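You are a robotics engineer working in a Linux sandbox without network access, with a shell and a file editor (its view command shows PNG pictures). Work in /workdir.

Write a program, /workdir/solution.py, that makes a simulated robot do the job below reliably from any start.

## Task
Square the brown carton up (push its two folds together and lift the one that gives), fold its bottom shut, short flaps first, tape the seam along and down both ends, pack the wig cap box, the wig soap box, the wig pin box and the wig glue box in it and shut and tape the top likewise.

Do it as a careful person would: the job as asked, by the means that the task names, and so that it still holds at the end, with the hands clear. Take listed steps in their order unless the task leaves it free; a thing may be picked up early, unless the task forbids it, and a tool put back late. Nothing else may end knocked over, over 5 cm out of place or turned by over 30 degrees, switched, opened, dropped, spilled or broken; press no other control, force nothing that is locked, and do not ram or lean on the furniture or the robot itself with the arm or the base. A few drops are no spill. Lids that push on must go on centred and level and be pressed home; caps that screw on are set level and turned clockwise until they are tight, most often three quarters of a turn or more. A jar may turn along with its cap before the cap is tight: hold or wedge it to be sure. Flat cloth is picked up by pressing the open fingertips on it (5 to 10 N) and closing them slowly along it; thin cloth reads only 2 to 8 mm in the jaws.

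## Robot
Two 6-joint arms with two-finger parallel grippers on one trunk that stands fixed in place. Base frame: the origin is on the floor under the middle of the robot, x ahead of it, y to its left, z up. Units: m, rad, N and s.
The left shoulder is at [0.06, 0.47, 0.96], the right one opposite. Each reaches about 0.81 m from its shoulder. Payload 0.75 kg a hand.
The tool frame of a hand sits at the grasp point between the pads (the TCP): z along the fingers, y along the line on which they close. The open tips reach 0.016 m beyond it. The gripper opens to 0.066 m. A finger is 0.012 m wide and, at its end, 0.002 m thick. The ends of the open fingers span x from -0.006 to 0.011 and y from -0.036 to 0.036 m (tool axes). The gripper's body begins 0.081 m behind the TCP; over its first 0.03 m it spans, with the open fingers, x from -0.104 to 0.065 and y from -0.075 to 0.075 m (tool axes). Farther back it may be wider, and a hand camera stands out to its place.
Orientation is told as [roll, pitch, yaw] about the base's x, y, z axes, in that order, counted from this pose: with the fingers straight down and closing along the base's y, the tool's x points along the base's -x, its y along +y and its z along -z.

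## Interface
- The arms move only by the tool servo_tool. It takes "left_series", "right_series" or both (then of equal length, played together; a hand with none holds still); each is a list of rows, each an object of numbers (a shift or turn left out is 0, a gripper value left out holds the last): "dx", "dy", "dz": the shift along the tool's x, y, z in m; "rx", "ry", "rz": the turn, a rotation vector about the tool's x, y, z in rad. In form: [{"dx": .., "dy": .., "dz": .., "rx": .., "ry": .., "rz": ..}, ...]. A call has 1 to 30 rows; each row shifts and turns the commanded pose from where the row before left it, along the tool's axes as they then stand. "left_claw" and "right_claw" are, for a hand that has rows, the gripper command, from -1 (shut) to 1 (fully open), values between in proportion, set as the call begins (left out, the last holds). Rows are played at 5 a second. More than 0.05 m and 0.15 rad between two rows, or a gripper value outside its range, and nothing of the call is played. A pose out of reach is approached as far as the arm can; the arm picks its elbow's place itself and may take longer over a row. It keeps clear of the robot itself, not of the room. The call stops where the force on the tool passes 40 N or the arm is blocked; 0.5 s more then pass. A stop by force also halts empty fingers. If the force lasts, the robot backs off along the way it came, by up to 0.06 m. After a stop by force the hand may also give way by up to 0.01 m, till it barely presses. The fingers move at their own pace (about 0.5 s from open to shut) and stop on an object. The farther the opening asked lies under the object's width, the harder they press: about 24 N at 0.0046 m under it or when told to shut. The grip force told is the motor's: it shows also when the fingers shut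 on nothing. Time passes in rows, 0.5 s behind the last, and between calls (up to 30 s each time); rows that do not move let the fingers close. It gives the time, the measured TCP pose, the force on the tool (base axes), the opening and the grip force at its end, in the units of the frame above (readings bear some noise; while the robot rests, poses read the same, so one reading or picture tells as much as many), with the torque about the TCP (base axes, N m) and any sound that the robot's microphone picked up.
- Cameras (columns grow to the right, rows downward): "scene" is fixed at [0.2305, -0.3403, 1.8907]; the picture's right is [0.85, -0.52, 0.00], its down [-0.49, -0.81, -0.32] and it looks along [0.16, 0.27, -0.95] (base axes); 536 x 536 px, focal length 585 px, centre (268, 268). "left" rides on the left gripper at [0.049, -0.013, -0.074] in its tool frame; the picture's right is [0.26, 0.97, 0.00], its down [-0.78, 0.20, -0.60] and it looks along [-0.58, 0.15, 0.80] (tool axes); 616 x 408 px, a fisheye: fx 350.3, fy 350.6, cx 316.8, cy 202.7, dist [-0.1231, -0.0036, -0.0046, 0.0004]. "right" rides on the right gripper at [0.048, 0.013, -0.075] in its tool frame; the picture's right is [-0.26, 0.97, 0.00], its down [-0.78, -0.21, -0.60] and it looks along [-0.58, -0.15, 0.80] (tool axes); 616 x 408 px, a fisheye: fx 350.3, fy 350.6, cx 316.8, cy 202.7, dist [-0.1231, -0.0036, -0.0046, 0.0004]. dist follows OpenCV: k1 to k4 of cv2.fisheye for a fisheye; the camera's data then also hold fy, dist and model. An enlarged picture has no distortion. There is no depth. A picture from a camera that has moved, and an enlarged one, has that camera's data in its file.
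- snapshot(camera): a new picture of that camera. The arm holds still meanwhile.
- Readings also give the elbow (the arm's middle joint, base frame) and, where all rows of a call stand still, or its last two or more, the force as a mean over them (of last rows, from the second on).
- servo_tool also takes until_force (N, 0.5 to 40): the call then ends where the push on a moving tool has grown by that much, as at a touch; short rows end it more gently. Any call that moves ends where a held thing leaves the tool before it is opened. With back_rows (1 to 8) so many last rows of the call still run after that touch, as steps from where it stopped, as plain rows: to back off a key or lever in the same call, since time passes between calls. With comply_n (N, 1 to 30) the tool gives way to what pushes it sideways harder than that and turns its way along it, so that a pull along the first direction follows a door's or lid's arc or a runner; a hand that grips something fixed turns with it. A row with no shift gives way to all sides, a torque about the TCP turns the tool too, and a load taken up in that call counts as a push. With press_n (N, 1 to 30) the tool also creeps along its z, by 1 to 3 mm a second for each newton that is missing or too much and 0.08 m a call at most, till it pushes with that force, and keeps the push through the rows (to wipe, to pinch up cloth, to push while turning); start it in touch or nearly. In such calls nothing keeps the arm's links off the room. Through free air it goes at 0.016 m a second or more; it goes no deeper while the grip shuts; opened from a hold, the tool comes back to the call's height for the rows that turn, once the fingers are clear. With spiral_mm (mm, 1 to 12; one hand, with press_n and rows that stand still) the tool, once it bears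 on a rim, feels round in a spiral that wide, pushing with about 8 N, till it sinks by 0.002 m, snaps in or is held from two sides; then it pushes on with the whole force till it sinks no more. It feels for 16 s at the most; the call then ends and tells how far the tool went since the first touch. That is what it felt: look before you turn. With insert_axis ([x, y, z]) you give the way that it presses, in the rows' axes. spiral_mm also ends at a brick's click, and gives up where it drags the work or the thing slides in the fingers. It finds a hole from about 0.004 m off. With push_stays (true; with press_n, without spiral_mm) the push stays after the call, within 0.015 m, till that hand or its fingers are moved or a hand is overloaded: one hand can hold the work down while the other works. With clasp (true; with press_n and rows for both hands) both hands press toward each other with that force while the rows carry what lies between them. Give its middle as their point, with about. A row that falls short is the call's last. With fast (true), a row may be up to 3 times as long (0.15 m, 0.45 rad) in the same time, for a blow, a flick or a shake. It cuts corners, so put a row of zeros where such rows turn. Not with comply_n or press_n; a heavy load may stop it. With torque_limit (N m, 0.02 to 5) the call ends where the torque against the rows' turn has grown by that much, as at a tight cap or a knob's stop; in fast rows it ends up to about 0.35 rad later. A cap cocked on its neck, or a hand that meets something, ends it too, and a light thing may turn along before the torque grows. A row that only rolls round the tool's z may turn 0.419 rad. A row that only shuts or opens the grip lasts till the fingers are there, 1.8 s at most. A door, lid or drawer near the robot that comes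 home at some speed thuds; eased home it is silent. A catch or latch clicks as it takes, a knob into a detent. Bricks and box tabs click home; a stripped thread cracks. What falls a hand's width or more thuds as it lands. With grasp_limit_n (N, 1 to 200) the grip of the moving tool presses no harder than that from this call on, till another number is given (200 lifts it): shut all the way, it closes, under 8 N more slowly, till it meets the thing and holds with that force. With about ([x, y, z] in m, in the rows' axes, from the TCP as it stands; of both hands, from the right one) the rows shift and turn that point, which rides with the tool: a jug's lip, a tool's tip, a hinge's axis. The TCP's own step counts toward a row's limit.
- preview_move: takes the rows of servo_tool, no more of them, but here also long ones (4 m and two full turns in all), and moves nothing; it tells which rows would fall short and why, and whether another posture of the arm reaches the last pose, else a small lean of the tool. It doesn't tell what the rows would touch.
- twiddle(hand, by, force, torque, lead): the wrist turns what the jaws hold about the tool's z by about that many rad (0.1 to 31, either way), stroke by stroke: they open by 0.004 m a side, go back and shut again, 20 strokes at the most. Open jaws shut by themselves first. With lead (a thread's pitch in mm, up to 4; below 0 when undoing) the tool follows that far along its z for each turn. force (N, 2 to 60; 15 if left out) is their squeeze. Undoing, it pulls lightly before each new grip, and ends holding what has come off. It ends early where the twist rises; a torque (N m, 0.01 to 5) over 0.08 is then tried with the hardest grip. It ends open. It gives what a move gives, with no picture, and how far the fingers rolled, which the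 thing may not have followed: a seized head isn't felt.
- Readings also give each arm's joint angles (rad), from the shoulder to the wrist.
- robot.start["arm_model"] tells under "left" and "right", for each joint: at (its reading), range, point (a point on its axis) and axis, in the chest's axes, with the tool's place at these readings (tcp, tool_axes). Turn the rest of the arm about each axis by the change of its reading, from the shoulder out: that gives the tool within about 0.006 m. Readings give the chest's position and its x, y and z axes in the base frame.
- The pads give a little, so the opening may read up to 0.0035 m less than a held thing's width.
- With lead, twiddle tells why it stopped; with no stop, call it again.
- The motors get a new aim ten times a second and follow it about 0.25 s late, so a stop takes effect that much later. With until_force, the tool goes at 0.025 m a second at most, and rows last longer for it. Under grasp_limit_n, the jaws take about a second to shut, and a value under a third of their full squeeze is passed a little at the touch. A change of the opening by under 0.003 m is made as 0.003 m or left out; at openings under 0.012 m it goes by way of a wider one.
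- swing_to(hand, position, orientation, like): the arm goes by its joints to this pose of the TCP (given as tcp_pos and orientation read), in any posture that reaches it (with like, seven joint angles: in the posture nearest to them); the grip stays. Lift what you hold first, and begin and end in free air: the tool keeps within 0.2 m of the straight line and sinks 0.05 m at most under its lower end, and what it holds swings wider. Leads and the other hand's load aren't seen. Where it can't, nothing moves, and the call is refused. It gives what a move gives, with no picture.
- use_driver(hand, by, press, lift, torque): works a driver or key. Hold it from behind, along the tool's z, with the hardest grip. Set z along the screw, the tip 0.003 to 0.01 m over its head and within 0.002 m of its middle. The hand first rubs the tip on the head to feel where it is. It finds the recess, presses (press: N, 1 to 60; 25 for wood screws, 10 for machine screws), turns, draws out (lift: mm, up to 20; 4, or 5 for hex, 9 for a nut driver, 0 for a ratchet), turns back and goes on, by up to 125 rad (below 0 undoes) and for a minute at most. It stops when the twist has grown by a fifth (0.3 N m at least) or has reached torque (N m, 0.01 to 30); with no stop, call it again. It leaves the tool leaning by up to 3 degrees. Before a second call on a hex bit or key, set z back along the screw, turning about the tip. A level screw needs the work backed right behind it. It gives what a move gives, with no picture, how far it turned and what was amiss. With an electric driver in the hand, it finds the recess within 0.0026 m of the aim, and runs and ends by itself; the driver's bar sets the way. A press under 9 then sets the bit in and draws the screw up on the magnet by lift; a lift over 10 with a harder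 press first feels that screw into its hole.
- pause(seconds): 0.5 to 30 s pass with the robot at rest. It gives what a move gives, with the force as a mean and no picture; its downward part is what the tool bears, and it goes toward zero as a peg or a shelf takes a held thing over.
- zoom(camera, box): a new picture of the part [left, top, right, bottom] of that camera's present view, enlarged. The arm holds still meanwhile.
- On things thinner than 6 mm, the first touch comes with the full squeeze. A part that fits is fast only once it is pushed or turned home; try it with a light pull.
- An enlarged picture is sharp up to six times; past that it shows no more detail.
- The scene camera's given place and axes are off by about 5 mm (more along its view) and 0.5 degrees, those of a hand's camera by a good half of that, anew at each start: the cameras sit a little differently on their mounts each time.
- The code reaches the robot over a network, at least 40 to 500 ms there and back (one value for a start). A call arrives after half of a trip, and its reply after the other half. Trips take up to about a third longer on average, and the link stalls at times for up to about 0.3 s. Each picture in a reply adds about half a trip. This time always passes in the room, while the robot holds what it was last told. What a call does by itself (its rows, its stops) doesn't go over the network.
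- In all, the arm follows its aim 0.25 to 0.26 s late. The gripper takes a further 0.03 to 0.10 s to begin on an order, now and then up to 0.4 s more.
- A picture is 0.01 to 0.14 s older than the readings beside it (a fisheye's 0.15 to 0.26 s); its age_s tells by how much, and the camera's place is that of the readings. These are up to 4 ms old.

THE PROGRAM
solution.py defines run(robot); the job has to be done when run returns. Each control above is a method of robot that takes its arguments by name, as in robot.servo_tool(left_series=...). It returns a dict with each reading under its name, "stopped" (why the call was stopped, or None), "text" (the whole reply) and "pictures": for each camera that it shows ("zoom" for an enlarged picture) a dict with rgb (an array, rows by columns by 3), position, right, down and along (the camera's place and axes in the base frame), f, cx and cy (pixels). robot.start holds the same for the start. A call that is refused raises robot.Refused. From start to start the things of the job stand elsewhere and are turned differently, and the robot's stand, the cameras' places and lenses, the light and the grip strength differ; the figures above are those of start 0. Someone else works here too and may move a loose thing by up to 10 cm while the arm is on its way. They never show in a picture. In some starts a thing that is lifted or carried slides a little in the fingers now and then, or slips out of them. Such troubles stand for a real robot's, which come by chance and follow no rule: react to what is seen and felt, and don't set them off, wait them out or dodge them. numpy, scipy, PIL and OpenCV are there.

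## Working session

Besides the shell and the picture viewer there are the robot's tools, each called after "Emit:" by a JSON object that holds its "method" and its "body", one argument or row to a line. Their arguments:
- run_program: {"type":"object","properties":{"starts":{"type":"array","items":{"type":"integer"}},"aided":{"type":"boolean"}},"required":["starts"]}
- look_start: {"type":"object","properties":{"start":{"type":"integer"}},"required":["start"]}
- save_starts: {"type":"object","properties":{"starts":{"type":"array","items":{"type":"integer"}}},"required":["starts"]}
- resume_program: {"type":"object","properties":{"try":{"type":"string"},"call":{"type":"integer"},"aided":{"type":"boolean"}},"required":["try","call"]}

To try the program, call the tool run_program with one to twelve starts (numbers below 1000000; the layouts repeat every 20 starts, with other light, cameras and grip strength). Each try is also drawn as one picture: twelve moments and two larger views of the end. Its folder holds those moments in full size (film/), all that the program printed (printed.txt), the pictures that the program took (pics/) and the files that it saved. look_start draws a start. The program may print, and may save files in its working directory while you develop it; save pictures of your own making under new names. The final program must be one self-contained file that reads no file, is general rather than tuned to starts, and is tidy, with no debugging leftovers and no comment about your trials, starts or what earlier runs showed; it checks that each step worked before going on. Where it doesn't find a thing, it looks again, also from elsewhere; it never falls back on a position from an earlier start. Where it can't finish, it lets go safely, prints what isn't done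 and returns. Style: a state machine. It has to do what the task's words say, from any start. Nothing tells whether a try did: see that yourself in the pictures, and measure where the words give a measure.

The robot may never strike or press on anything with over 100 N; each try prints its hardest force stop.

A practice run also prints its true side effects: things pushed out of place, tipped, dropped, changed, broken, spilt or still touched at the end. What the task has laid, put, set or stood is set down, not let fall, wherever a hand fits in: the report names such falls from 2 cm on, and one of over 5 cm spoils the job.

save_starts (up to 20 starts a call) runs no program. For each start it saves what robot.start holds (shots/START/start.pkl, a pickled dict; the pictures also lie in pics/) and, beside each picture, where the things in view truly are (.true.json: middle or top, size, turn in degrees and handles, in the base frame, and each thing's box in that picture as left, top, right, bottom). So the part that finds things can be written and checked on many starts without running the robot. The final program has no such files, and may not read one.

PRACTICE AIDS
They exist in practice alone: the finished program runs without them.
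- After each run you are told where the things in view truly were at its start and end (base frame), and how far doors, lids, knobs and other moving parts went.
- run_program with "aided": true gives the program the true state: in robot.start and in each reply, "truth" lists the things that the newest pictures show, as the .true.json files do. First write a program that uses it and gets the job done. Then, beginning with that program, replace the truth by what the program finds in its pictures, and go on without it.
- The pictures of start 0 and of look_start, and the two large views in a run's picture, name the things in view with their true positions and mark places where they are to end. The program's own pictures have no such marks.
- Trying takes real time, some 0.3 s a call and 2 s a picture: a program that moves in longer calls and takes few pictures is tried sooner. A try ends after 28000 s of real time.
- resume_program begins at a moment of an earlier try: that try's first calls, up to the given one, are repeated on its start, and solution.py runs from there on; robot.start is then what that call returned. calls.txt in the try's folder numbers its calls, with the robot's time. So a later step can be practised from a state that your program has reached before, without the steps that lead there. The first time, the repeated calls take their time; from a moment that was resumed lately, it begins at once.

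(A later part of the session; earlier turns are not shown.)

```bash
cd /workdir && cat src/r_pack.py src/s_job.py
```

```text
# ---------------------------------------------------------------- turning the carton over and packing it

CLASP, CLASP_SPAN = 8.0, 0.052
SLOTS = dict(zip(BOXES, ((0.0, 0.0), (0.067, 0.0), (-0.065, 0.0), (0.0, 0.034))))
FLOOR = CARD - HEIGHT / 2
SPREAD, GENTLE = rad(-35), 10


def box_hold(size, lean, roll):
    """The tool in the frame of a box (x across it, y along it), leaning toward the box's -y and rolled toward its -x."""
    R = rot(Y, -roll) @ rot(X, lean) @ aim(-Z, -X)
    return tip_pose(np.array([0, 0.008, size[2] / 2 - 0.014]), R)


def box_rim(size):
    return np.array([(i, j, h) for i in (-1, 1) for j in (-1, 0, 1) for h in (-1, 1)]) * size / 2


class Packer(Taper):

    def shift_carton(self, place, heading):
        """Take the standing carton by two opposite corners, each between the open fingers of a hand, and slide it to a place."""
        k = self.carton
        lag = np.clip(0.4 * (heading - k.heading()), -rad(6), rad(6))
        goal = pose([place[0], place[1], k.T[2, 3]], rot(Z, heading + lag))
        self.maybe += [k.at(blend(k.T, goal, 0.5)), k.at(goal)]
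        stops = [(k, 0.03)] + [(k.at(blend(k.T, goal, share)), 0) for share in np.linspace(0, 1, 5)] + [(k.at(goal), 0.03)]
        height = np.clip(TABLE + 0.075 - k.T[2, 3], -0.02, 0.025)
        scene = [([], state.blocks()) for state, _ in stops]

        def contact(hand, state, out, slant, bearing, spin):
            side = np.clip(bearing - state.heading(), rad(25), rad(68))
            inward = -SIDE[hand] * np.array([np.cos(side), np.sin(side), 0])
            between = SIDE[hand] * np.array([HALF - 0.028 * np.sin(side), WIDTH / 2 + CARD - 0.028 * np.cos(side), 0]) + height * Z
            fingers = inward * np.cos(slant) - Z * np.sin(slant)
            R = aim(fingers, np.cross(Z, fingers)) @ rot(Z, spin)
            return state.T @ tip_pose(between - out * inward, R, 0.005 * np.sign(inward @ R[:, 0]))

        ways = {}
        for hand in HANDS:
            keys = [(slant, bearing, spin) for slant in (30, 40, 50) for bearing in (60, 80) for spin in (0, 180)]
            options = [(key, ((key[0] - 40) / 20) ** 2, [contact(hand, *stop, *rad(key)) for stop in stops]) for key in keys]
            ways[hand] = choose(hand, options, hand_balls(hand, 0.06), self.fixed(), lambda key: scene, self.body[hand].joints)
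        for way in ways.values():
            self.enter(way, 0.06)
        squeeze = [unit((b[:3, 3] - a[:3, 3]) * [1, 1, 0]) * 3.0 for a, b in zip(ways["left"].path, ways["right"].path)]
        self.body.move(0.05, push={hand: SIDE[hand] * squeeze[1] for hand in HANDS}, **{hand: way.path[1] for hand, way in ways.items()})
        self.check("clasped")
        self.body.move(0.08, push={hand: SIDE[hand] * np.array(squeeze[2:-1]) for hand in HANDS}, **{hand: way.path[2:-1] for hand, way in ways.items()})
        self.check("slid")
        self.body.move(0.08, push={hand: 0 * Z for hand in HANDS}, **{hand: way.path[-1] for hand, way in ways.items()})
        self.carton = k.at(goal @ pose(R=rot(Z, -lag)))

    def tip_over(self, place):
        """Clasp the long walls and give the taped carton a quarter turn, on its way from upside down to upright.

        The left fingertips bear head-on, so that they grip and drive; the right one bears aslant, so that it slides.
        """
        k = self.carton
        across, middle = k.T[:3, 1], np.array([0, 0, -0.016])
        turns, lifts = rad([0, 0, 0, 15, 30, 45, 60, 75, 90, 90, 90]), [0, 0, 0.012, 0.018, 0.02, 0.02, 0.02, 0.02, 0.016, 0, 0]

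        def stages(sense):
            return [(k.on_table(k.T[:3, :3] @ rot(Y, sense * turn), k.T[:2, 3] + (place - k.T[:2, 3]) * turn / turns[-1], lift), sense * turn, out)
                    for turn, lift, out in zip(turns, lifts, [0.025] + [0] * 9 + [0.025])]

        def contact(state, hand, R, out):
            edge = 0.005 * np.sign(-SIDE[hand] * across @ R[:, 0])
            return tip_pose(apply(state.T, middle + SIDE[hand] * (WIDTH / 2 + CARD + out) * Y), R, edge)

        def driver(turn, slant, begin):
            fingers = -across * np.cos(slant) - Z * np.sin(slant)
            return rot(across, turn - begin) @ aim(fingers, np.cross(Z, fingers))

        def prop(turn, slant, aside, spin):
            fingers = rot(Z, aside) @ across * np.cos(slant) - Z * np.sin(slant)
            return aim(fingers, np.cross(Z, fingers)) @ rot(Z, spin)

        def plan(hand, axes, width, keys, stops):
            scene = [([], state.blocks()) for state, _, _ in stops]
            options = [(key, cost, [contact(state, hand, axes(turn, *rad(key)), out) for state, turn, out in stops]) for key, cost in keys]
            return choose(hand, options, hand_balls(hand, width), self.fixed(), lambda key: scene, self.body[hand].joints)

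        stops = {sense: stages(sense) for sense in (1, -1) if sense * k.T[2, 0] < 0.5}
        drivers = {sense: plan("left", driver, CLASP_SPAN, [((8, sense * begin), 0) for begin in (60, 75, 90)], stops[sense]) for sense in stops}
        sense = min(drivers, key=lambda sense: drivers[sense].cost)
        props = [((slant, aside, spin), ((slant - 40) / 25) ** 2 + (aside / 20) ** 2) for slant in (35, 45, 55) for aside in (0, -12, -24) for spin in (0, 180)]
        ways = {"left": drivers[sense], "right": plan("right", prop, 0.0, props, stops[sense])}
        self.enter(ways["left"], CLASP_SPAN)
        self.enter(ways["right"], 0.0)
        turned = stops[sense][-1][0]
        self.maybe.append(turned if k.stands() else turned.flipped().facing(SEAM))

        def run(speed, stretch, push=None):
            self.body.move(speed, push=push, **{hand: way.path[stretch] for hand, way in ways.items()})
            self.check(str(stretch))

        run(0.04, 1, {hand: -SIDE[hand] * CLASP * across for hand in HANDS})
        run(0.1, slice(2, -2))
        run(0.04, -2)
        run(0.08, -1, {hand: 0 * Z for hand in HANDS})
        self.carton = self.maybe[-1]

    def spread_flaps(self):
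        """Bend both long flaps outward, to make room for the hand."""
        k = self.carton
        stations = np.array([(0.04, 0.115), (0.045, 0.05), (0.085, 0.048), (0.115, 0.035), (0.13, 0.012), (0.132, 0.11)])
        ways = {}
        for hand in ("right", "left"):
            tips = [np.array([0, SIDE[hand] * y, HEIGHT / 2 + z]) for y, z in stations]
            options = [((out, along, spin), ((out - 20) / 20) ** 2 + (along / 40) ** 2,
                        [k.T @ tip_pose(tip, rot(X, -SIDE[hand] * rad(out)) @ rot(Y, rad(along)) @ DOWN @ rot(Z, rad(spin))) for tip in tips])
                       for out in (15, 25) for along in (-30, -15, 0) for spin in (90, 270)]
            mate = [arm_blocks("right", q, 0) for q in ways["right"].q] if ways else [[]] * len(stations)
            scene = [(k.blocks(but=[("front", "upper"), ("back", "upper")]) + blocks, []) for blocks in mate]
            ways[hand] = choose(hand, options, hand_balls(hand, 0), self.fixed(), lambda key: scene, self.body[hand].joints)
        for way in ways.values():
            self.enter(way, 0.0)
        self.body.move(0.1, **{hand: way.path[1] for hand, way in ways.items()})
        self.check("inside")
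        self.body.move(0.07, **{hand: way.path[2:5] for hand, way in ways.items()})
        self.check("spread")
        self.body.move(0.12, **{hand: way.path[5] for hand, way in ways.items()})
        self.carton = k.folded(("front", "back"), SPREAD)

    def pick_box(self, name):
        """Take a box by its long sides and lift it."""
        size, arm = np.array(BOXES[name])[[1, 0, 2]], self.body["right"]
        width = min(size[0] + 0.022, JAW)
        options = [((lean, roll), ((lean - 18) / 15) ** 2 + (roll / 12) ** 2,
                    [shifted(self.things[name][0] @ pose(R=rot(Z, turn)) @ box_hold(size, rad(lean), rad(roll)), rise * Z) for rise in (0.06, 0)])
                   for turn in rad([90, -90]) for lean in (18, 26, 34) for roll in (-22, -15, -8, 0, 8, 15, 22)]
        self.pick = choose("right", options, hand_balls("right", width), TRUNK + self.carton.blocks(), None, arm.joints)
        self.enter(self.pick, width)
        if not self.stays(name, "right"):
            raise Trouble("the %s has been moved" % name)
        self.body.move(0.08, right=self.pick.path[1])
        self.body.settle("right")
        self.bcheck(name, "down")
        self.body.grip(rows=5, limit=GENTLE, right=0.0)
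        if abs(arm.width + 0.001 - size[0]) > 0.006:
            self.body.grip(rows=2, right=width)
            raise Trouble("the fingers aren't on the long sides of the %s" % name)
        del self.things[name]
        corners = box_rim(size)
        self.loads["right"] = np.c_[apply(inv(box_hold(size, rad(self.pick.key[0]), 0)), corners - 0.006 * np.sign(corners)), np.full(len(corners), 0.006)]
        self.body.move(0.12, right=self.pick.path[0])
        self.bcheck(name, "lifted")

    def release_box(self):
        self.body.grip(rows=2, right=self.body["right"].width + 0.012)
        self.loads["right"] = NO_LOAD

    def return_box(self):
        """Set the held box down where it was taken."""
        self.enter(self.pick)
        self.body.move(0.06, right=shifted(self.pick.path[1], 0.002 * Z))
        self.release_box()
        self.body.move(0.12, right=self.pick.path[0])

    def stow_box(self, name):
        """Lower the held box into the middle of the carton, move it over to its place and let go."""
        size, (slot, level), k, pick = np.array(BOXES[name])[[1, 0, 2]], SLOTS[name], self.carton, self.pick
        hold, corners = box_hold(size, rad(pick.key[0]), 0), box_rim(size)
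        aside = min(WIDTH / 2 - size[1] / 2 - 0.011, 0.018)
        roll = np.sign(slot) * rad(22)

        def held(x, y, z, lean, roll=0.0):
            R = box_hold(size, rad(lean), roll)[:3, :3] @ hold[:3, :3].T
            return k.T @ pose([x, y, FLOOR + z - (corners @ R[2]).min()], R) @ hold

        def lowering(lean, more):
            inside = [held(0, aside, 0.07, lean + more / 4), held(slot * 0.9, aside, 0.045, lean, roll)] if slot else [held(0, aside, level + 0.035, lean + more / 6)]
            return [held(0, 0, 0.185, lean + more), held(0, aside / 2, 0.12, lean + more * 0.7)] + inside + [held(slot, aside, level + 0.007, lean, roll)]

        options = [((lean, more), ((lean - pick.key[0]) / 12) ** 2 + (more / 15) ** 2, lowering(lean, more)) for lean in (10, 14, 18, 22, 26) for more in (0, 8, 16)]
        scene = [(k.blocks(), [])] * len(options[0][2])
        way = choose("right", options, hand_balls("right", size[0]), self.fixed(), lambda key: scene, self.body["right"].joints, 0.012)
        self.enter(way)
        self.bcheck(name, "over")
        self.body.move(0.1, right=way.path[1:-1])
        self.bcheck(name, "in")
        if np.linalg.norm(self.body["right"].miss()) > 0.012:
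            raise Trouble("the %s has caught on the carton" % name)
        self.body.move(0.06, right=way.path[-1])
        self.bcheck(name, "low")
        self.release_box()
        self.bcheck(name, "let go")
        self.body.move(0.15, right=way.path[-2::-1])
        self.bcheck(name, "out")

    def lies_inside(self, name):
        """Whether a look from above shows a box in the carton."""
        k = self.carton
        self.watch("right", k.T[:3, 3], [(0, -0.04, 0.3), (-0.03, -0.07, 0.3), (0, -0.1, 0.28)])
        if not self.found(name, [Colours(view) for view in self.views("right")], TRAY_FLOOR + SLOTS[name][1]):
            return False
        inside = distances(self.things[name][0][:3, 3], [(k.T, np.array([LENGTH, WIDTH, 2 * HEIGHT]) / 2)]) < 0
        if inside:
            del self.things[name]
        return inside


# ---------------------------------------------------------------- the job as a state machine

TAPING, PACKING = (0.39, 0.105), (0.39, 0.0)
PATIENCE = {"survey": 2, "look": 45, "drag": 3, "square_up": 4, "stand_up": 3, "shift": 7, "short_flaps": 3, "long_flaps": 3,
            "fetch": 5, "tape": 3, "put_back": 6, "inspect": 6, "turn_over": 6, "spread": 4, "pack": 10, "count": 10,
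            "set_down": 4, "retreat": 12}


class Job(Packer):
    """Each state is a method that does one step and names the next state; a step that fails leads to "retreat"."""

    def __init__(self, robot):
        super().__init__(robot)
        self.taped, self.unpacked, self.visits = 0, list(BOXES), Counter()
        self.state, self.failed, self.gun_astray = "survey", None, False

    def may(self, state):
        return self.visits[state, self.taped] < PATIENCE[state]

    def run(self):
        trouble = None
        while self.state != "done" and self.may(self.state):
            state = self.state
            self.visits[state, self.taped] += 1
            self.entering(state)
            try:
                self.state = getattr(self, state)() or "look"
            except (Trouble, self.robot.Refused) as error:
                trouble, self.failed, self.state = error, state, "retreat"
                self.note("TROUBLE", error)
        if self.state != "done":
            self.give_up(trouble)

    def give_up(self, trouble):
        """Put down what is held, take the hands clear and tell what is left to do."""
        for step in (self.retreat, self.set_down, self.put_back, self.clear_hands):
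            try:
                step()
            except (Trouble, self.robot.Refused) as error:
                trouble = error
        left = ["shutting and taping the bottom"][self.taped:] + ["packing the " + name for name in self.unpacked]
        left += ["shutting and taping the top"] * (self.taped < 2) + ["putting the tape gun back"] * self.gun_astray
        print("Stopped before %r (last trouble: %s). Not done: %s." % (self.state, trouble, ", ".join(left)))

    def clear_hands(self):
        for hand in HANDS if self.carton else ():
            self.park(hand)

    def station(self):
        """The place and heading at which the standing carton is to be worked on next, and how far off it may be."""
        packing = self.carton.floored() and self.unpacked
        place, heading, slack = (PACKING, 0.0, (0.02, rad(10))) if packing else (TAPING, SEAM, (0.018, rad(9)))
        return self.free_place(place, heading), heading, np.array(slack) / (2 if self.failed else 1)

    def next_step(self):
        """The state that the carton, as last seen, calls for."""
        k = self.carton
        if abs(k.T[2, 1]) > 0.9:
            if k.corner < rad(12) and self.flat_shift().any() and self.may("drag"):
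                return "drag"
            return "square_up" if k.corner < rad(76) else "stand_up"
        if not k.stands():
            return "turn_over"
        if self.taped == 2:
            return "done"
        place, heading, slack = self.station()
        if ((np.linalg.norm(k.T[:2, 3] - place), abs(k.heading() - heading)) > slack).any() and self.may("shift"):
            return "shift"
        if self.taped and not k.floored():
            return "turn_over"
        long, short = k.flaps[[4, 6]], k.flaps[[5, 7]]
        if k.floored() and self.unpacked:
            return "spread" if long.max() > rad(-22) and self.may("spread") else "pack"
        if long.min() > rad(40):
            return "fetch"
        if long.max() > rad(14):
            return "spread"
        return "long_flaps" if short.min() > rad(81) else "short_flaps"

    # ---- the states

    def survey(self):
        self.take_stock()

    def look(self):
        self.find_carton()
        state, self.failed = self.next_step(), None
        return state

    def drag(self):
        self.drag_flat()

    def square_up(self):
        self.square()

    def stand_up(self):
        self.turn_up(self.free_place(TAPING, SEAM))

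    def shift(self):
        self.shift_carton(*self.station()[:2])

    def short_flaps(self):
        again = self.visits["short_flaps", self.taped] > 1
        self.fold_short(146 if self.taped else 157, 25 if again else 18 if self.taped else 8)

    def long_flaps(self):
        self.fold_long()

    def fetch(self):
        self.search(GUN)
        if not self.gun_astray:
            self.gun_home = self.things[GUN][0]
        self.fetch_gun()
        self.gun_astray = True
        self.measure_gun()
        if abs(self.pivot - PIVOT) > rad(14) or abs(self.pinch[0] - CHOKED[0]) > 0.018:
            raise Trouble("the gun sits badly in the fingers")
        return "put_back" if self.taped == 2 else "tape"

    def tape(self):
        self.lay_tape()
        return "put_back"

    def put_back(self):
        if self.holds("left"):
            self.measure_gun()
            self.return_gun()
            self.search(GUN)
            far, turn = gap(self.things[GUN][0], self.gun_home)
            self.gun_astray = far > 0.04 or turn > rad(25)
        return "inspect"

    def inspect(self):
        views = self.find_carton(FACING_ENDS)
        if self.carton.stands() and self.carton.shut():
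            shares = tape_shares(views, self.carton)
            self.note("tape", shares)
            if (shares > (0.6, 0.85, 0.6)).all():
                self.taped = 2 if self.carton.floored() else 1
        return "fetch" if self.taped == 2 and self.gun_astray else self.next_step()

    def turn_over(self):
        self.tip_over(self.free_place(TAPING, SEAM) + [0.01, 0])

    def spread(self):
        self.spread_flaps()

    def pack(self):
        name = self.unpacked[0]
        self.search(name)
        self.pick_box(name)
        self.stow_box(name)
        return "count"

    def count(self):
        if self.lies_inside(self.unpacked[0]):
            self.unpacked.pop(0)
        self.follow_carton("left")
        return self.next_step() if self.unpacked else "look"

    def set_down(self):
        if self.holds("right"):
            self.return_box()

    def retreat(self):
        if self.carton is None:
            return "survey"
        self.body.ease(*HANDS)
        boxed = self.holds("right")
        for hand in HANDS:
            if self.holds(hand) and self.body[hand].width < 0.014:
                self.loads[hand] = NO_LOAD
            self.draw_back(hand)
        if self.holds("left"):
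            return "put_back"
        return "set_down" if self.holds("right") else "count" if boxed else "look"


def run(robot):
    Job(robot).run()
```

```bash
cd /workdir && cat tools/dry.py tools/seq.py tools/dryall.sh exp/dev2.py tools/mk.py tools/lg.sh
```

```text
# offline dry run of the motion plan: dry.py LAYOUT... ; V=1 for all notes
import sys,glob,pickle,time,os
exec(''.join(open(f).read() for f in sorted(glob.glob('/workdir/src/[a-r]_*.py'))))
np.set_printoptions(precision=3,suppress=True,linewidth=200)
LAY=pickle.load(open('/workdir/tools/layouts.pkl','rb')); V=int(os.environ.get('V',0))
MOUNT={h:pose([0.049,-0.013*SIDE[h],-0.074],Rotation.from_matrix(np.column_stack([[0.26*SIDE[h],0.97,0],[-0.78,0.205*SIDE[h],-0.6],[-0.58,0.15*SIDE[h],0.8]])).as_matrix()) for h in HANDS}
class Rob:
    class Refused(Exception): pass
    t=0
    def pause(s,seconds): s.t+=seconds+.3
class DryBody(Body):
    def swing(self,hand,T,like=None):
        a=self[hand]; q=inverse(hand,T,a.joints if like is None else like)
        self.robot.t+=1+np.abs(q-a.joints).max()/0.9
        self.J.seen(hand,np.linspace(a.joints,q,12),'swing')
        a.at,a.joints=T,q; a.restart(T)
    def move(self,speed=0.12,claws=None,push=None,rows=1,**paths):
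        self.tr={h:[] for h in HANDS}
        Body.move(self,speed,claws,push,rows,**paths)
    def play(self,commands,claws,**o):
        n=len(next(iter(commands.values()))); self.robot.t+=0.2*n+0.8*(1+(n-1)//30)
        for h in commands:
            a=self[h]; a.at,a.joints=a.goal,a.q
            if h in claws: a.width=max(claws[h],self.J.between.get(h,0))
            if TR[h]: self.J.seen(h,np.array(TR[h]),'move'); TR[h].clear()
    def settle(self,*a,**k): self.robot.t+=1.2
    def touch(self,hand,way,most,first=0,**k):
        self.robot.t+=4; return shifted(self[hand].goal,way*0.012)
TR={h:[] for h in HANDS}
_cf=Arm.command_for
def cf(self,T):
    r=_cf(self,T); TR[self.hand].append(self.q); return r
Arm.command_for=cf
def leaflet(a,b):
    a,b=np.r_[a,TABLE],np.r_[b,TABLE]; u=unit(a-b); n=np.cross(u,Z); up=n*0.5+Z*0.866
    return pose((a+b)/2+0.1485*up,np.column_stack([u,up,np.cross(u,up)])),np.array([.21,.1485,.004])
class Dry(Packer):
    def __init__(s,n):
        s.between={}; L=LAY[n]; r=Rob(); r.start=L['start']; s.robot=r; s.body=DryBody(r); s.body.J=s; s.L=L
        s.things={k:(pose(c,rot(Z,rad(y))),np.array(z)/2) for k,(c,y,z) in L['things'].items()}
        s.things['leaflet']=leaflet(*L['leaf']); s.loads={h:np.zeros((0,4)) for h in HANDS}
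        s.carton=Carton(pose(L['c']+[0,-.075,.0035],LYING),rad(1.5)); s.lines=[]; s.low={}; s.maybe=[]
        s.mounts={h:MOUNT[h] for h in HANDS}
        for h in HANDS: s.body.swing(h,s.body[h].at)
        for h in HANDS: TR[h].clear()
    def seen(s,h,Q,how):
        T=np.array([forward(h,q) for q in Q]); sh=s.shape(h)
        for name,b in list(s.things.items())+[('trunk',TRUNK[0])]:
            if name in TRAYS: continue
            g=gaps(h,Q,T,sh,parts(name,*b)).min(); s.low[h[0]+':'+name]=min(s.low.get(h[0]+':'+name,1),g)
        g=gaps(h,Q[-1:],T[-1:],sh,s.arm(other(h))).min(); s.low['arms']=min(s.low.get('arms',1),g)
        s.low[h[0]+':elbow']=min(s.low.get(h[0]+':elbow',1),(Q[:,2].min()-STRETCHED)/10)
    def note(s,*w):
        if V: print('     ',*w)
        if w[0]=='travel': s.lines.append(('t'+w[1][0],w[2]))
        elif w[0] in HANDS: s.lines.append((w[0][0].upper(),float(w[2].split()[1])))
    def check(s,*a): pass
    gcheck=bcheck=check
    def stays(s,*a): return True
    def grip_handle(s,*a): s.body['left'].width=0.0217
    def views(s,*h): return []
    def step(s,name,*a):
        s.lines=[]; s.low={}; t0=time.process_time(); r0=s.robot.t; err=''
        try: getattr(s,name)(*a)
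        except Trouble as e: err='FAIL '+str(e)
        bad=['%s %.0f'%x for x in s.lines if x[1]>(12 if x[0][0]!='t' else 9)]+['%s %.0f'%(k,v*1000) for k,v in s.low.items() if v<0.004 and not (name=='fetch_gun' and 'trunk' in k) and not (name=='pick_box' and 'wig' in k)]
        if V or bad or err: print('  %-13s %3.0fs cpu %.1f'%(name+(a[0][3:7] if name.endswith('_box') else ''),s.robot.t-r0,time.process_time()-t0),'; '.join(bad),err)
        if err: raise Trouble(err)
exec(open('/workdir/tools/seq.py').read())
if __name__=='__main__':
    for n in map(int,sys.argv[1:] or range(20)):
        j=Dry(n); print('layout',n,j.L['c'][:2]); t0=time.process_time()
        try: sequence(j)
        except Trouble: pass
        print('  total %.0f s, cpu %.0f'%(j.robot.t,time.process_time()-t0))
fit_hold=lambda c,t:(np.r_[CHOKED,PIVOT,0],1)
class _V: pass
Dry.views=lambda s,*h:[_V()]; Colours=lambda v:v
Dry.hcheck=Dry.check
def sequence(j):
    tape=j.free_place([0.39,0.105],SEAM); pk=j.free_place([0.39,0.0],0)
    def look(p=PARKED): j.step("park","left",p); j.step("park","right",p)
    def step(*a): j.step(*a); look()
    d=j.flat_shift(); print('  tape',tape,'pack',pk,'drag',d[:2]); look()
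    if d.any(): step('drag_flat')
    step("square")
    j.between={h:0.003 for h in HANDS}; step('turn_up',tape); j.between={}
    def shut(deep):
        step('fold_short',deep,8); step('fold_long')
        j.gun_home=j.things[GUN][0]; j.step('watch','left',j.gun_home[:3,3],OVERHEAD['left']*1.2)
        j.step('fetch_gun'); j.step('measure_gun'); j.step('lay_tape'); j.step('measure_gun'); j.step('return_gun')
        j.step('watch','left',j.gun_home[:3,3],OVERHEAD['left']*1.2); look(FACING_ENDS)
    shut(157)
    step('tip_over',tape+[0.01,0]); step('tip_over',tape+[0.01,0])
    step('shift_carton',pk,rad(0)); step('spread_flaps')
    for name in BOXES:
        j.step('watch','right',j.things[name][0][:3,3],OVERHEAD['right']); j.between={'right':BOXES[name][1]}
        j.step('pick_box',name); j.step('stow_box',name); j.between={}
        j.step('watch','right',j.carton.T[:3,3],[(0, -0.04, 0.3), (-0.03, -0.07, 0.3), (0, -0.1, 0.28)])
    look(); step('shift_carton',tape,SEAM)
    shut(146)
cd /workdir; (python3 tools/dry.py 0 1 2 3 4 5 6 7 8 9 > /tmp/d1.txt 2>&1 & python3 tools/dry.py 10 11 12 13 14 15 16 17 18 19 > /tmp/d2.txt 2>&1; wait); cat /tmp/d1.txt /tmp/d2.txt | grep -v total | sed 's/ cpu [0-9.]*//; s/  */ /g' | cut -c1-150
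def gun_now(j, hand='left'):
    b = j.body; t = b.robot.truth['red tape gun']; A = b[hand].at; d = unit(np.array(t['centre']) - t['handles'][0]); y = A[:3, 1]
    x = unit(d - y * (d @ y)); return gun_truth(b.robot, np.column_stack([x, y, np.cross(x, y)]))
def gcheck(j, tag):
    b = j.body; G = gun_now(j); T = inv(b['left'].at) @ G; I = lambda v: ','.join('%d' % round(x) for x in v)
    S = seam_frame(j.carton); L = inv(S) @ G
    log('[%d t%.0f] %s' % (b.robot.n, b.robot.t, tag), ' '.join('%s m %s F %s w%.1f' % (h[0].upper(), I(S[:3, :3].T @ b[h].miss() * 1000), I(S[:3, :3].T @ b[h].force), b[h].width * 1000) for h in HANDS),
        '| gun%s pinch %s pivot %.0f play %.1f roller %s lean %.0f axis %s' % ('' if 'red tape gun' in b.robot.fresh else ' OLD', I(apply(inv(T), [0, 0, TIP - 0.004]) * 1000), np.degrees(np.arctan2(T[2, 0], -T[0, 0])), np.degrees(np.arcsin(T[1, 0])),
        I(apply(L, ROLLER) * 1000), np.degrees(np.arctan2(-L[0, 0], -L[2, 0])), I(L[:3, 2] * 57.3)), 'own %.0f %.0f' % (np.degrees(np.arctan2(G[2, 1], -G[2, 0])), np.degrees(np.arcsin(G[2, 2]))), 'grip %.1f' % b.reply['left_grip_force'])
    return G
def dump_views(j, name, views, **more):
    pickle.dump(dict(views=[dict(v.__dict__) for v in views], truth=dict(j.robot.truth), fresh=list(j.robot.fresh), errors={h: j.body[h].errors for h in HANDS},
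                     joints={h: (j.body[h].joints, j.body[h].width) for h in HANDS}, **more), open('v_%s.pkl' % name, 'wb'))

# dev wrapper for the state machine: logs against the truth when aided, dumps views, checkpoints at each state
I_ = lambda v: ','.join('%d' % round(x) for x in v)
class DevJob(Job):
    def __init__(self, robot):
        b, extra = begin(robot)
        Job.__init__(self, b.robot) if CK is None else None
        self.robot, self.body = b.robot, b
        if extra:
            state = dict(extra); LAST[0] = Carton(state.pop('LAST'))
            for k, v in state.items():
                if k in ('carton',): v = v and Carton(*v)
                if k == 'maybe': v = [Carton(*x) for x in v]
                if k == 'pick': w = Way.__new__(Way); w.__dict__.update(v); v = w
                setattr(self, k, v)
            self.visits[self.state, self.taped] -= 1
    def note(self, *w): log('   ', *w)
    def aided(self): return bool(self.robot.truth)
    def entering(self, state):
        log('STATE %s [%d t%.0f]' % (state, self.robot.n, self.robot.t))
        s = {k: v for k, v in self.__dict__.items() if k not in ('robot', 'body')}; pk = lambda c: (c.T, c.corner, c.flaps)
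        if self.carton is not None: s['carton'] = pk(self.carton)
        s['maybe'] = [pk(c) for c in self.maybe]
        if 'pick' in s: s['pick'] = dict(s['pick'].__dict__)
        pickle.dump(dict(n=self.robot.n, arms={h: self.body[h].__dict__ for h in HANDS}, scene={k: v for k, v in SCENE.items() if k != 'rgb'}, extra=dict(s, LAST=LAST[0].T if LAST[0] is not None else pose()), truth=self.robot.truth), open('ck_%d.pkl' % self.robot.n, 'wb'))
    def hands(self, tag):
        b = self.body
        return '[%d t%.0f] %s ' % (self.robot.n, self.robot.t, tag) + ' '.join('%s m %s w%.0f' % (h[0].upper(), I_(b[h].miss() * 1000), b[h].width * 1000) for h in HANDS if b[h].goal is not None)
    def truek(self, near):
        if not any(k in self.robot.fresh for k in ('left wall', 'right wall', 'back wall')) or sum('flap' in k or 'wall' in k for k in self.robot.fresh) < 3: return None
        Ts = [near.T] + ([LAST[0].T] if LAST[0] is not None else [])
        cands = [T @ np.diag(d) for T in Ts for d in ([1., 1, 1, 1], [1., -1, -1, 1], [-1., -1, 1, 1], [-1., 1, -1, 1])]
        k = LAST[0] = min((carton_truth(self.robot, T) for T in cands), key=lambda c: c.err); err = k.err
        if k.T[:3, 2] @ near.T[:3, 2] < 0: k = k.flipped()
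        if k.T[:3, 0] @ near.T[:3, 0] < 0: k = Carton(k.T @ np.diag([-1., -1, 1, 1]), k.corner, k.flaps[[2, 3, 0, 1, 6, 7, 4, 5]])
        k.err = err
        return k
    def kstr(self, k):
        return '%s az%.0f ez %s co%.0f fl %s' % (I_(k.T[:3, 3] * 1000), np.degrees(np.arctan2(-k.T[0, 1], k.T[1, 1]) if abs(k.T[2, 0]) > .7 else k.heading()), I_(k.T[:3, 2] * 10), np.degrees(k.corner), I_(np.degrees(k.flaps[4:])))
    def check(self, tag):
        k = self.truek(self.carton) if self.aided() else None
        log('  ' + self.hands(tag), '| true ' + self.kstr(k) if k else '')
    def dump(self, name, views, **more):
        if DUMP: dump_views(self, '%03d_%s' % (self.robot.n, name) if name != 'cal' else name, views, **more)
    def kcheck(self, views, k, q, fits):
        t = self.truek(k) if self.aided() else None
        log('  SEEN', self.kstr(k), 'q%.2f' % q, I_(sorted((f[1] for f in fits), reverse=True)[:4]), '| true ' + self.kstr(t) if t else '')
        pk = lambda c: (c.T, c.corner, c.flaps)
        self.dump('look', views, carton=pk(t or k), belief=pk(self.carton), seen=pk(k), maybe=[pk(c) for c in self.maybe])
    def tcheck(self, name, T, q, colours):
        t = self.robot.fresh.get(name) or self.robot.truth.get(name)
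        log('  FOUND', name, I_(T[:3, 3] * 1000), 'y%.0f q%.2f' % (np.degrees(np.arctan2(T[1, 0], T[0, 0])), q), '| true %s y%s t%s' % (I_(np.array(t['centre']) * 1000), t['yaw'], t.get('tilt')) if t else '')
        if len(colours) < 3: self.dump(name.split()[1], [c.view for c in colours], name_=name, T=T)
    def hcheck(self, views, values, q):
        log('  HELD', I_(values[:3] * 1000), I_(np.degrees(values[3:])), 'q%.2f' % q); self.dump('held', views, tool=self.body['left'].at); self.gcheck('held')
    def gcheck(self, tag):
        if self.aided() and 'red tape gun' in self.robot.truth: gcheck(self, tag)
        else: log('  ' + self.hands(tag))
    def bcheck(self, name, tag):
        t = self.robot.truth.get(name)
        log('  ' + self.hands(tag), '| %s in carton %s in tool %s yaw %s tilt %s' % ('' if name in self.robot.fresh else 'OLD', I_(apply(inv(self.carton.T), t['centre']) * 1000), I_(apply(inv(self.body['right'].at), t['centre']) * 1000), t['yaw'], t.get('tilt')) if t else '')
    def may(self, state):
        return Job.may(self, state) and not (STOP and STOP(self, state))
    def give_up(self, trouble):
        log('GIVE UP', self.state, trouble)
        if not (STOP and STOP(self, self.state)): Job.give_up(self, trouble)
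def run(robot):
    j = DevJob(robot)
    try: j.run()
    except Exception as e:
        import traceback; log(traceback.format_exc()); print('FAILED', repr(e))
    log('END', j.state, 'taped', j.taped, j.unpacked, 't%.0f' % j.robot.t); print('END', j.state, j.taped, len(j.unpacked))
DUMP, STOP = True, None
# usage: mk.py EXPFILE [RUN CKNAME]
import sys,glob,base64,zlib,pickle
src=''.join(open(f).read() for f in sorted(glob.glob('src/[a-y]_*.py')))
src=src[:src.index('def run(robot):')]
ck='None'
if len(sys.argv)>2:
    run=glob.glob('runs/%s*'%sys.argv[2])[0]
    raw=open('%s/ck_%s.pkl'%(run,sys.argv[3]),'rb').read()
    ck=repr(base64.b64encode(zlib.compress(raw)).decode())
    print('resume',run,'call',pickle.loads(raw)['n'])
out=src+open('exp/dev.py').read()+open('exp/dev2.py').read()+'CK = %s\n'%ck+open(sys.argv[1]).read()
compile(out,'solution.py','exec')
open('solution.py','w').write(out)
#!/bin/bash
# short form of the last run's log
N=${N:-300} /workdir/tools/last.sh $1 | grep -v -E "^    travel|checkpoint" | sed -E 's/ F [-0-9,]+//g; s/ \(err.*//; s/ \[[-0-9. ]+\] \[[-0-9. ]+\]$//; s/ el-?0 ez 0,0,-?100//' | cut -c1-${W2:-180}
```

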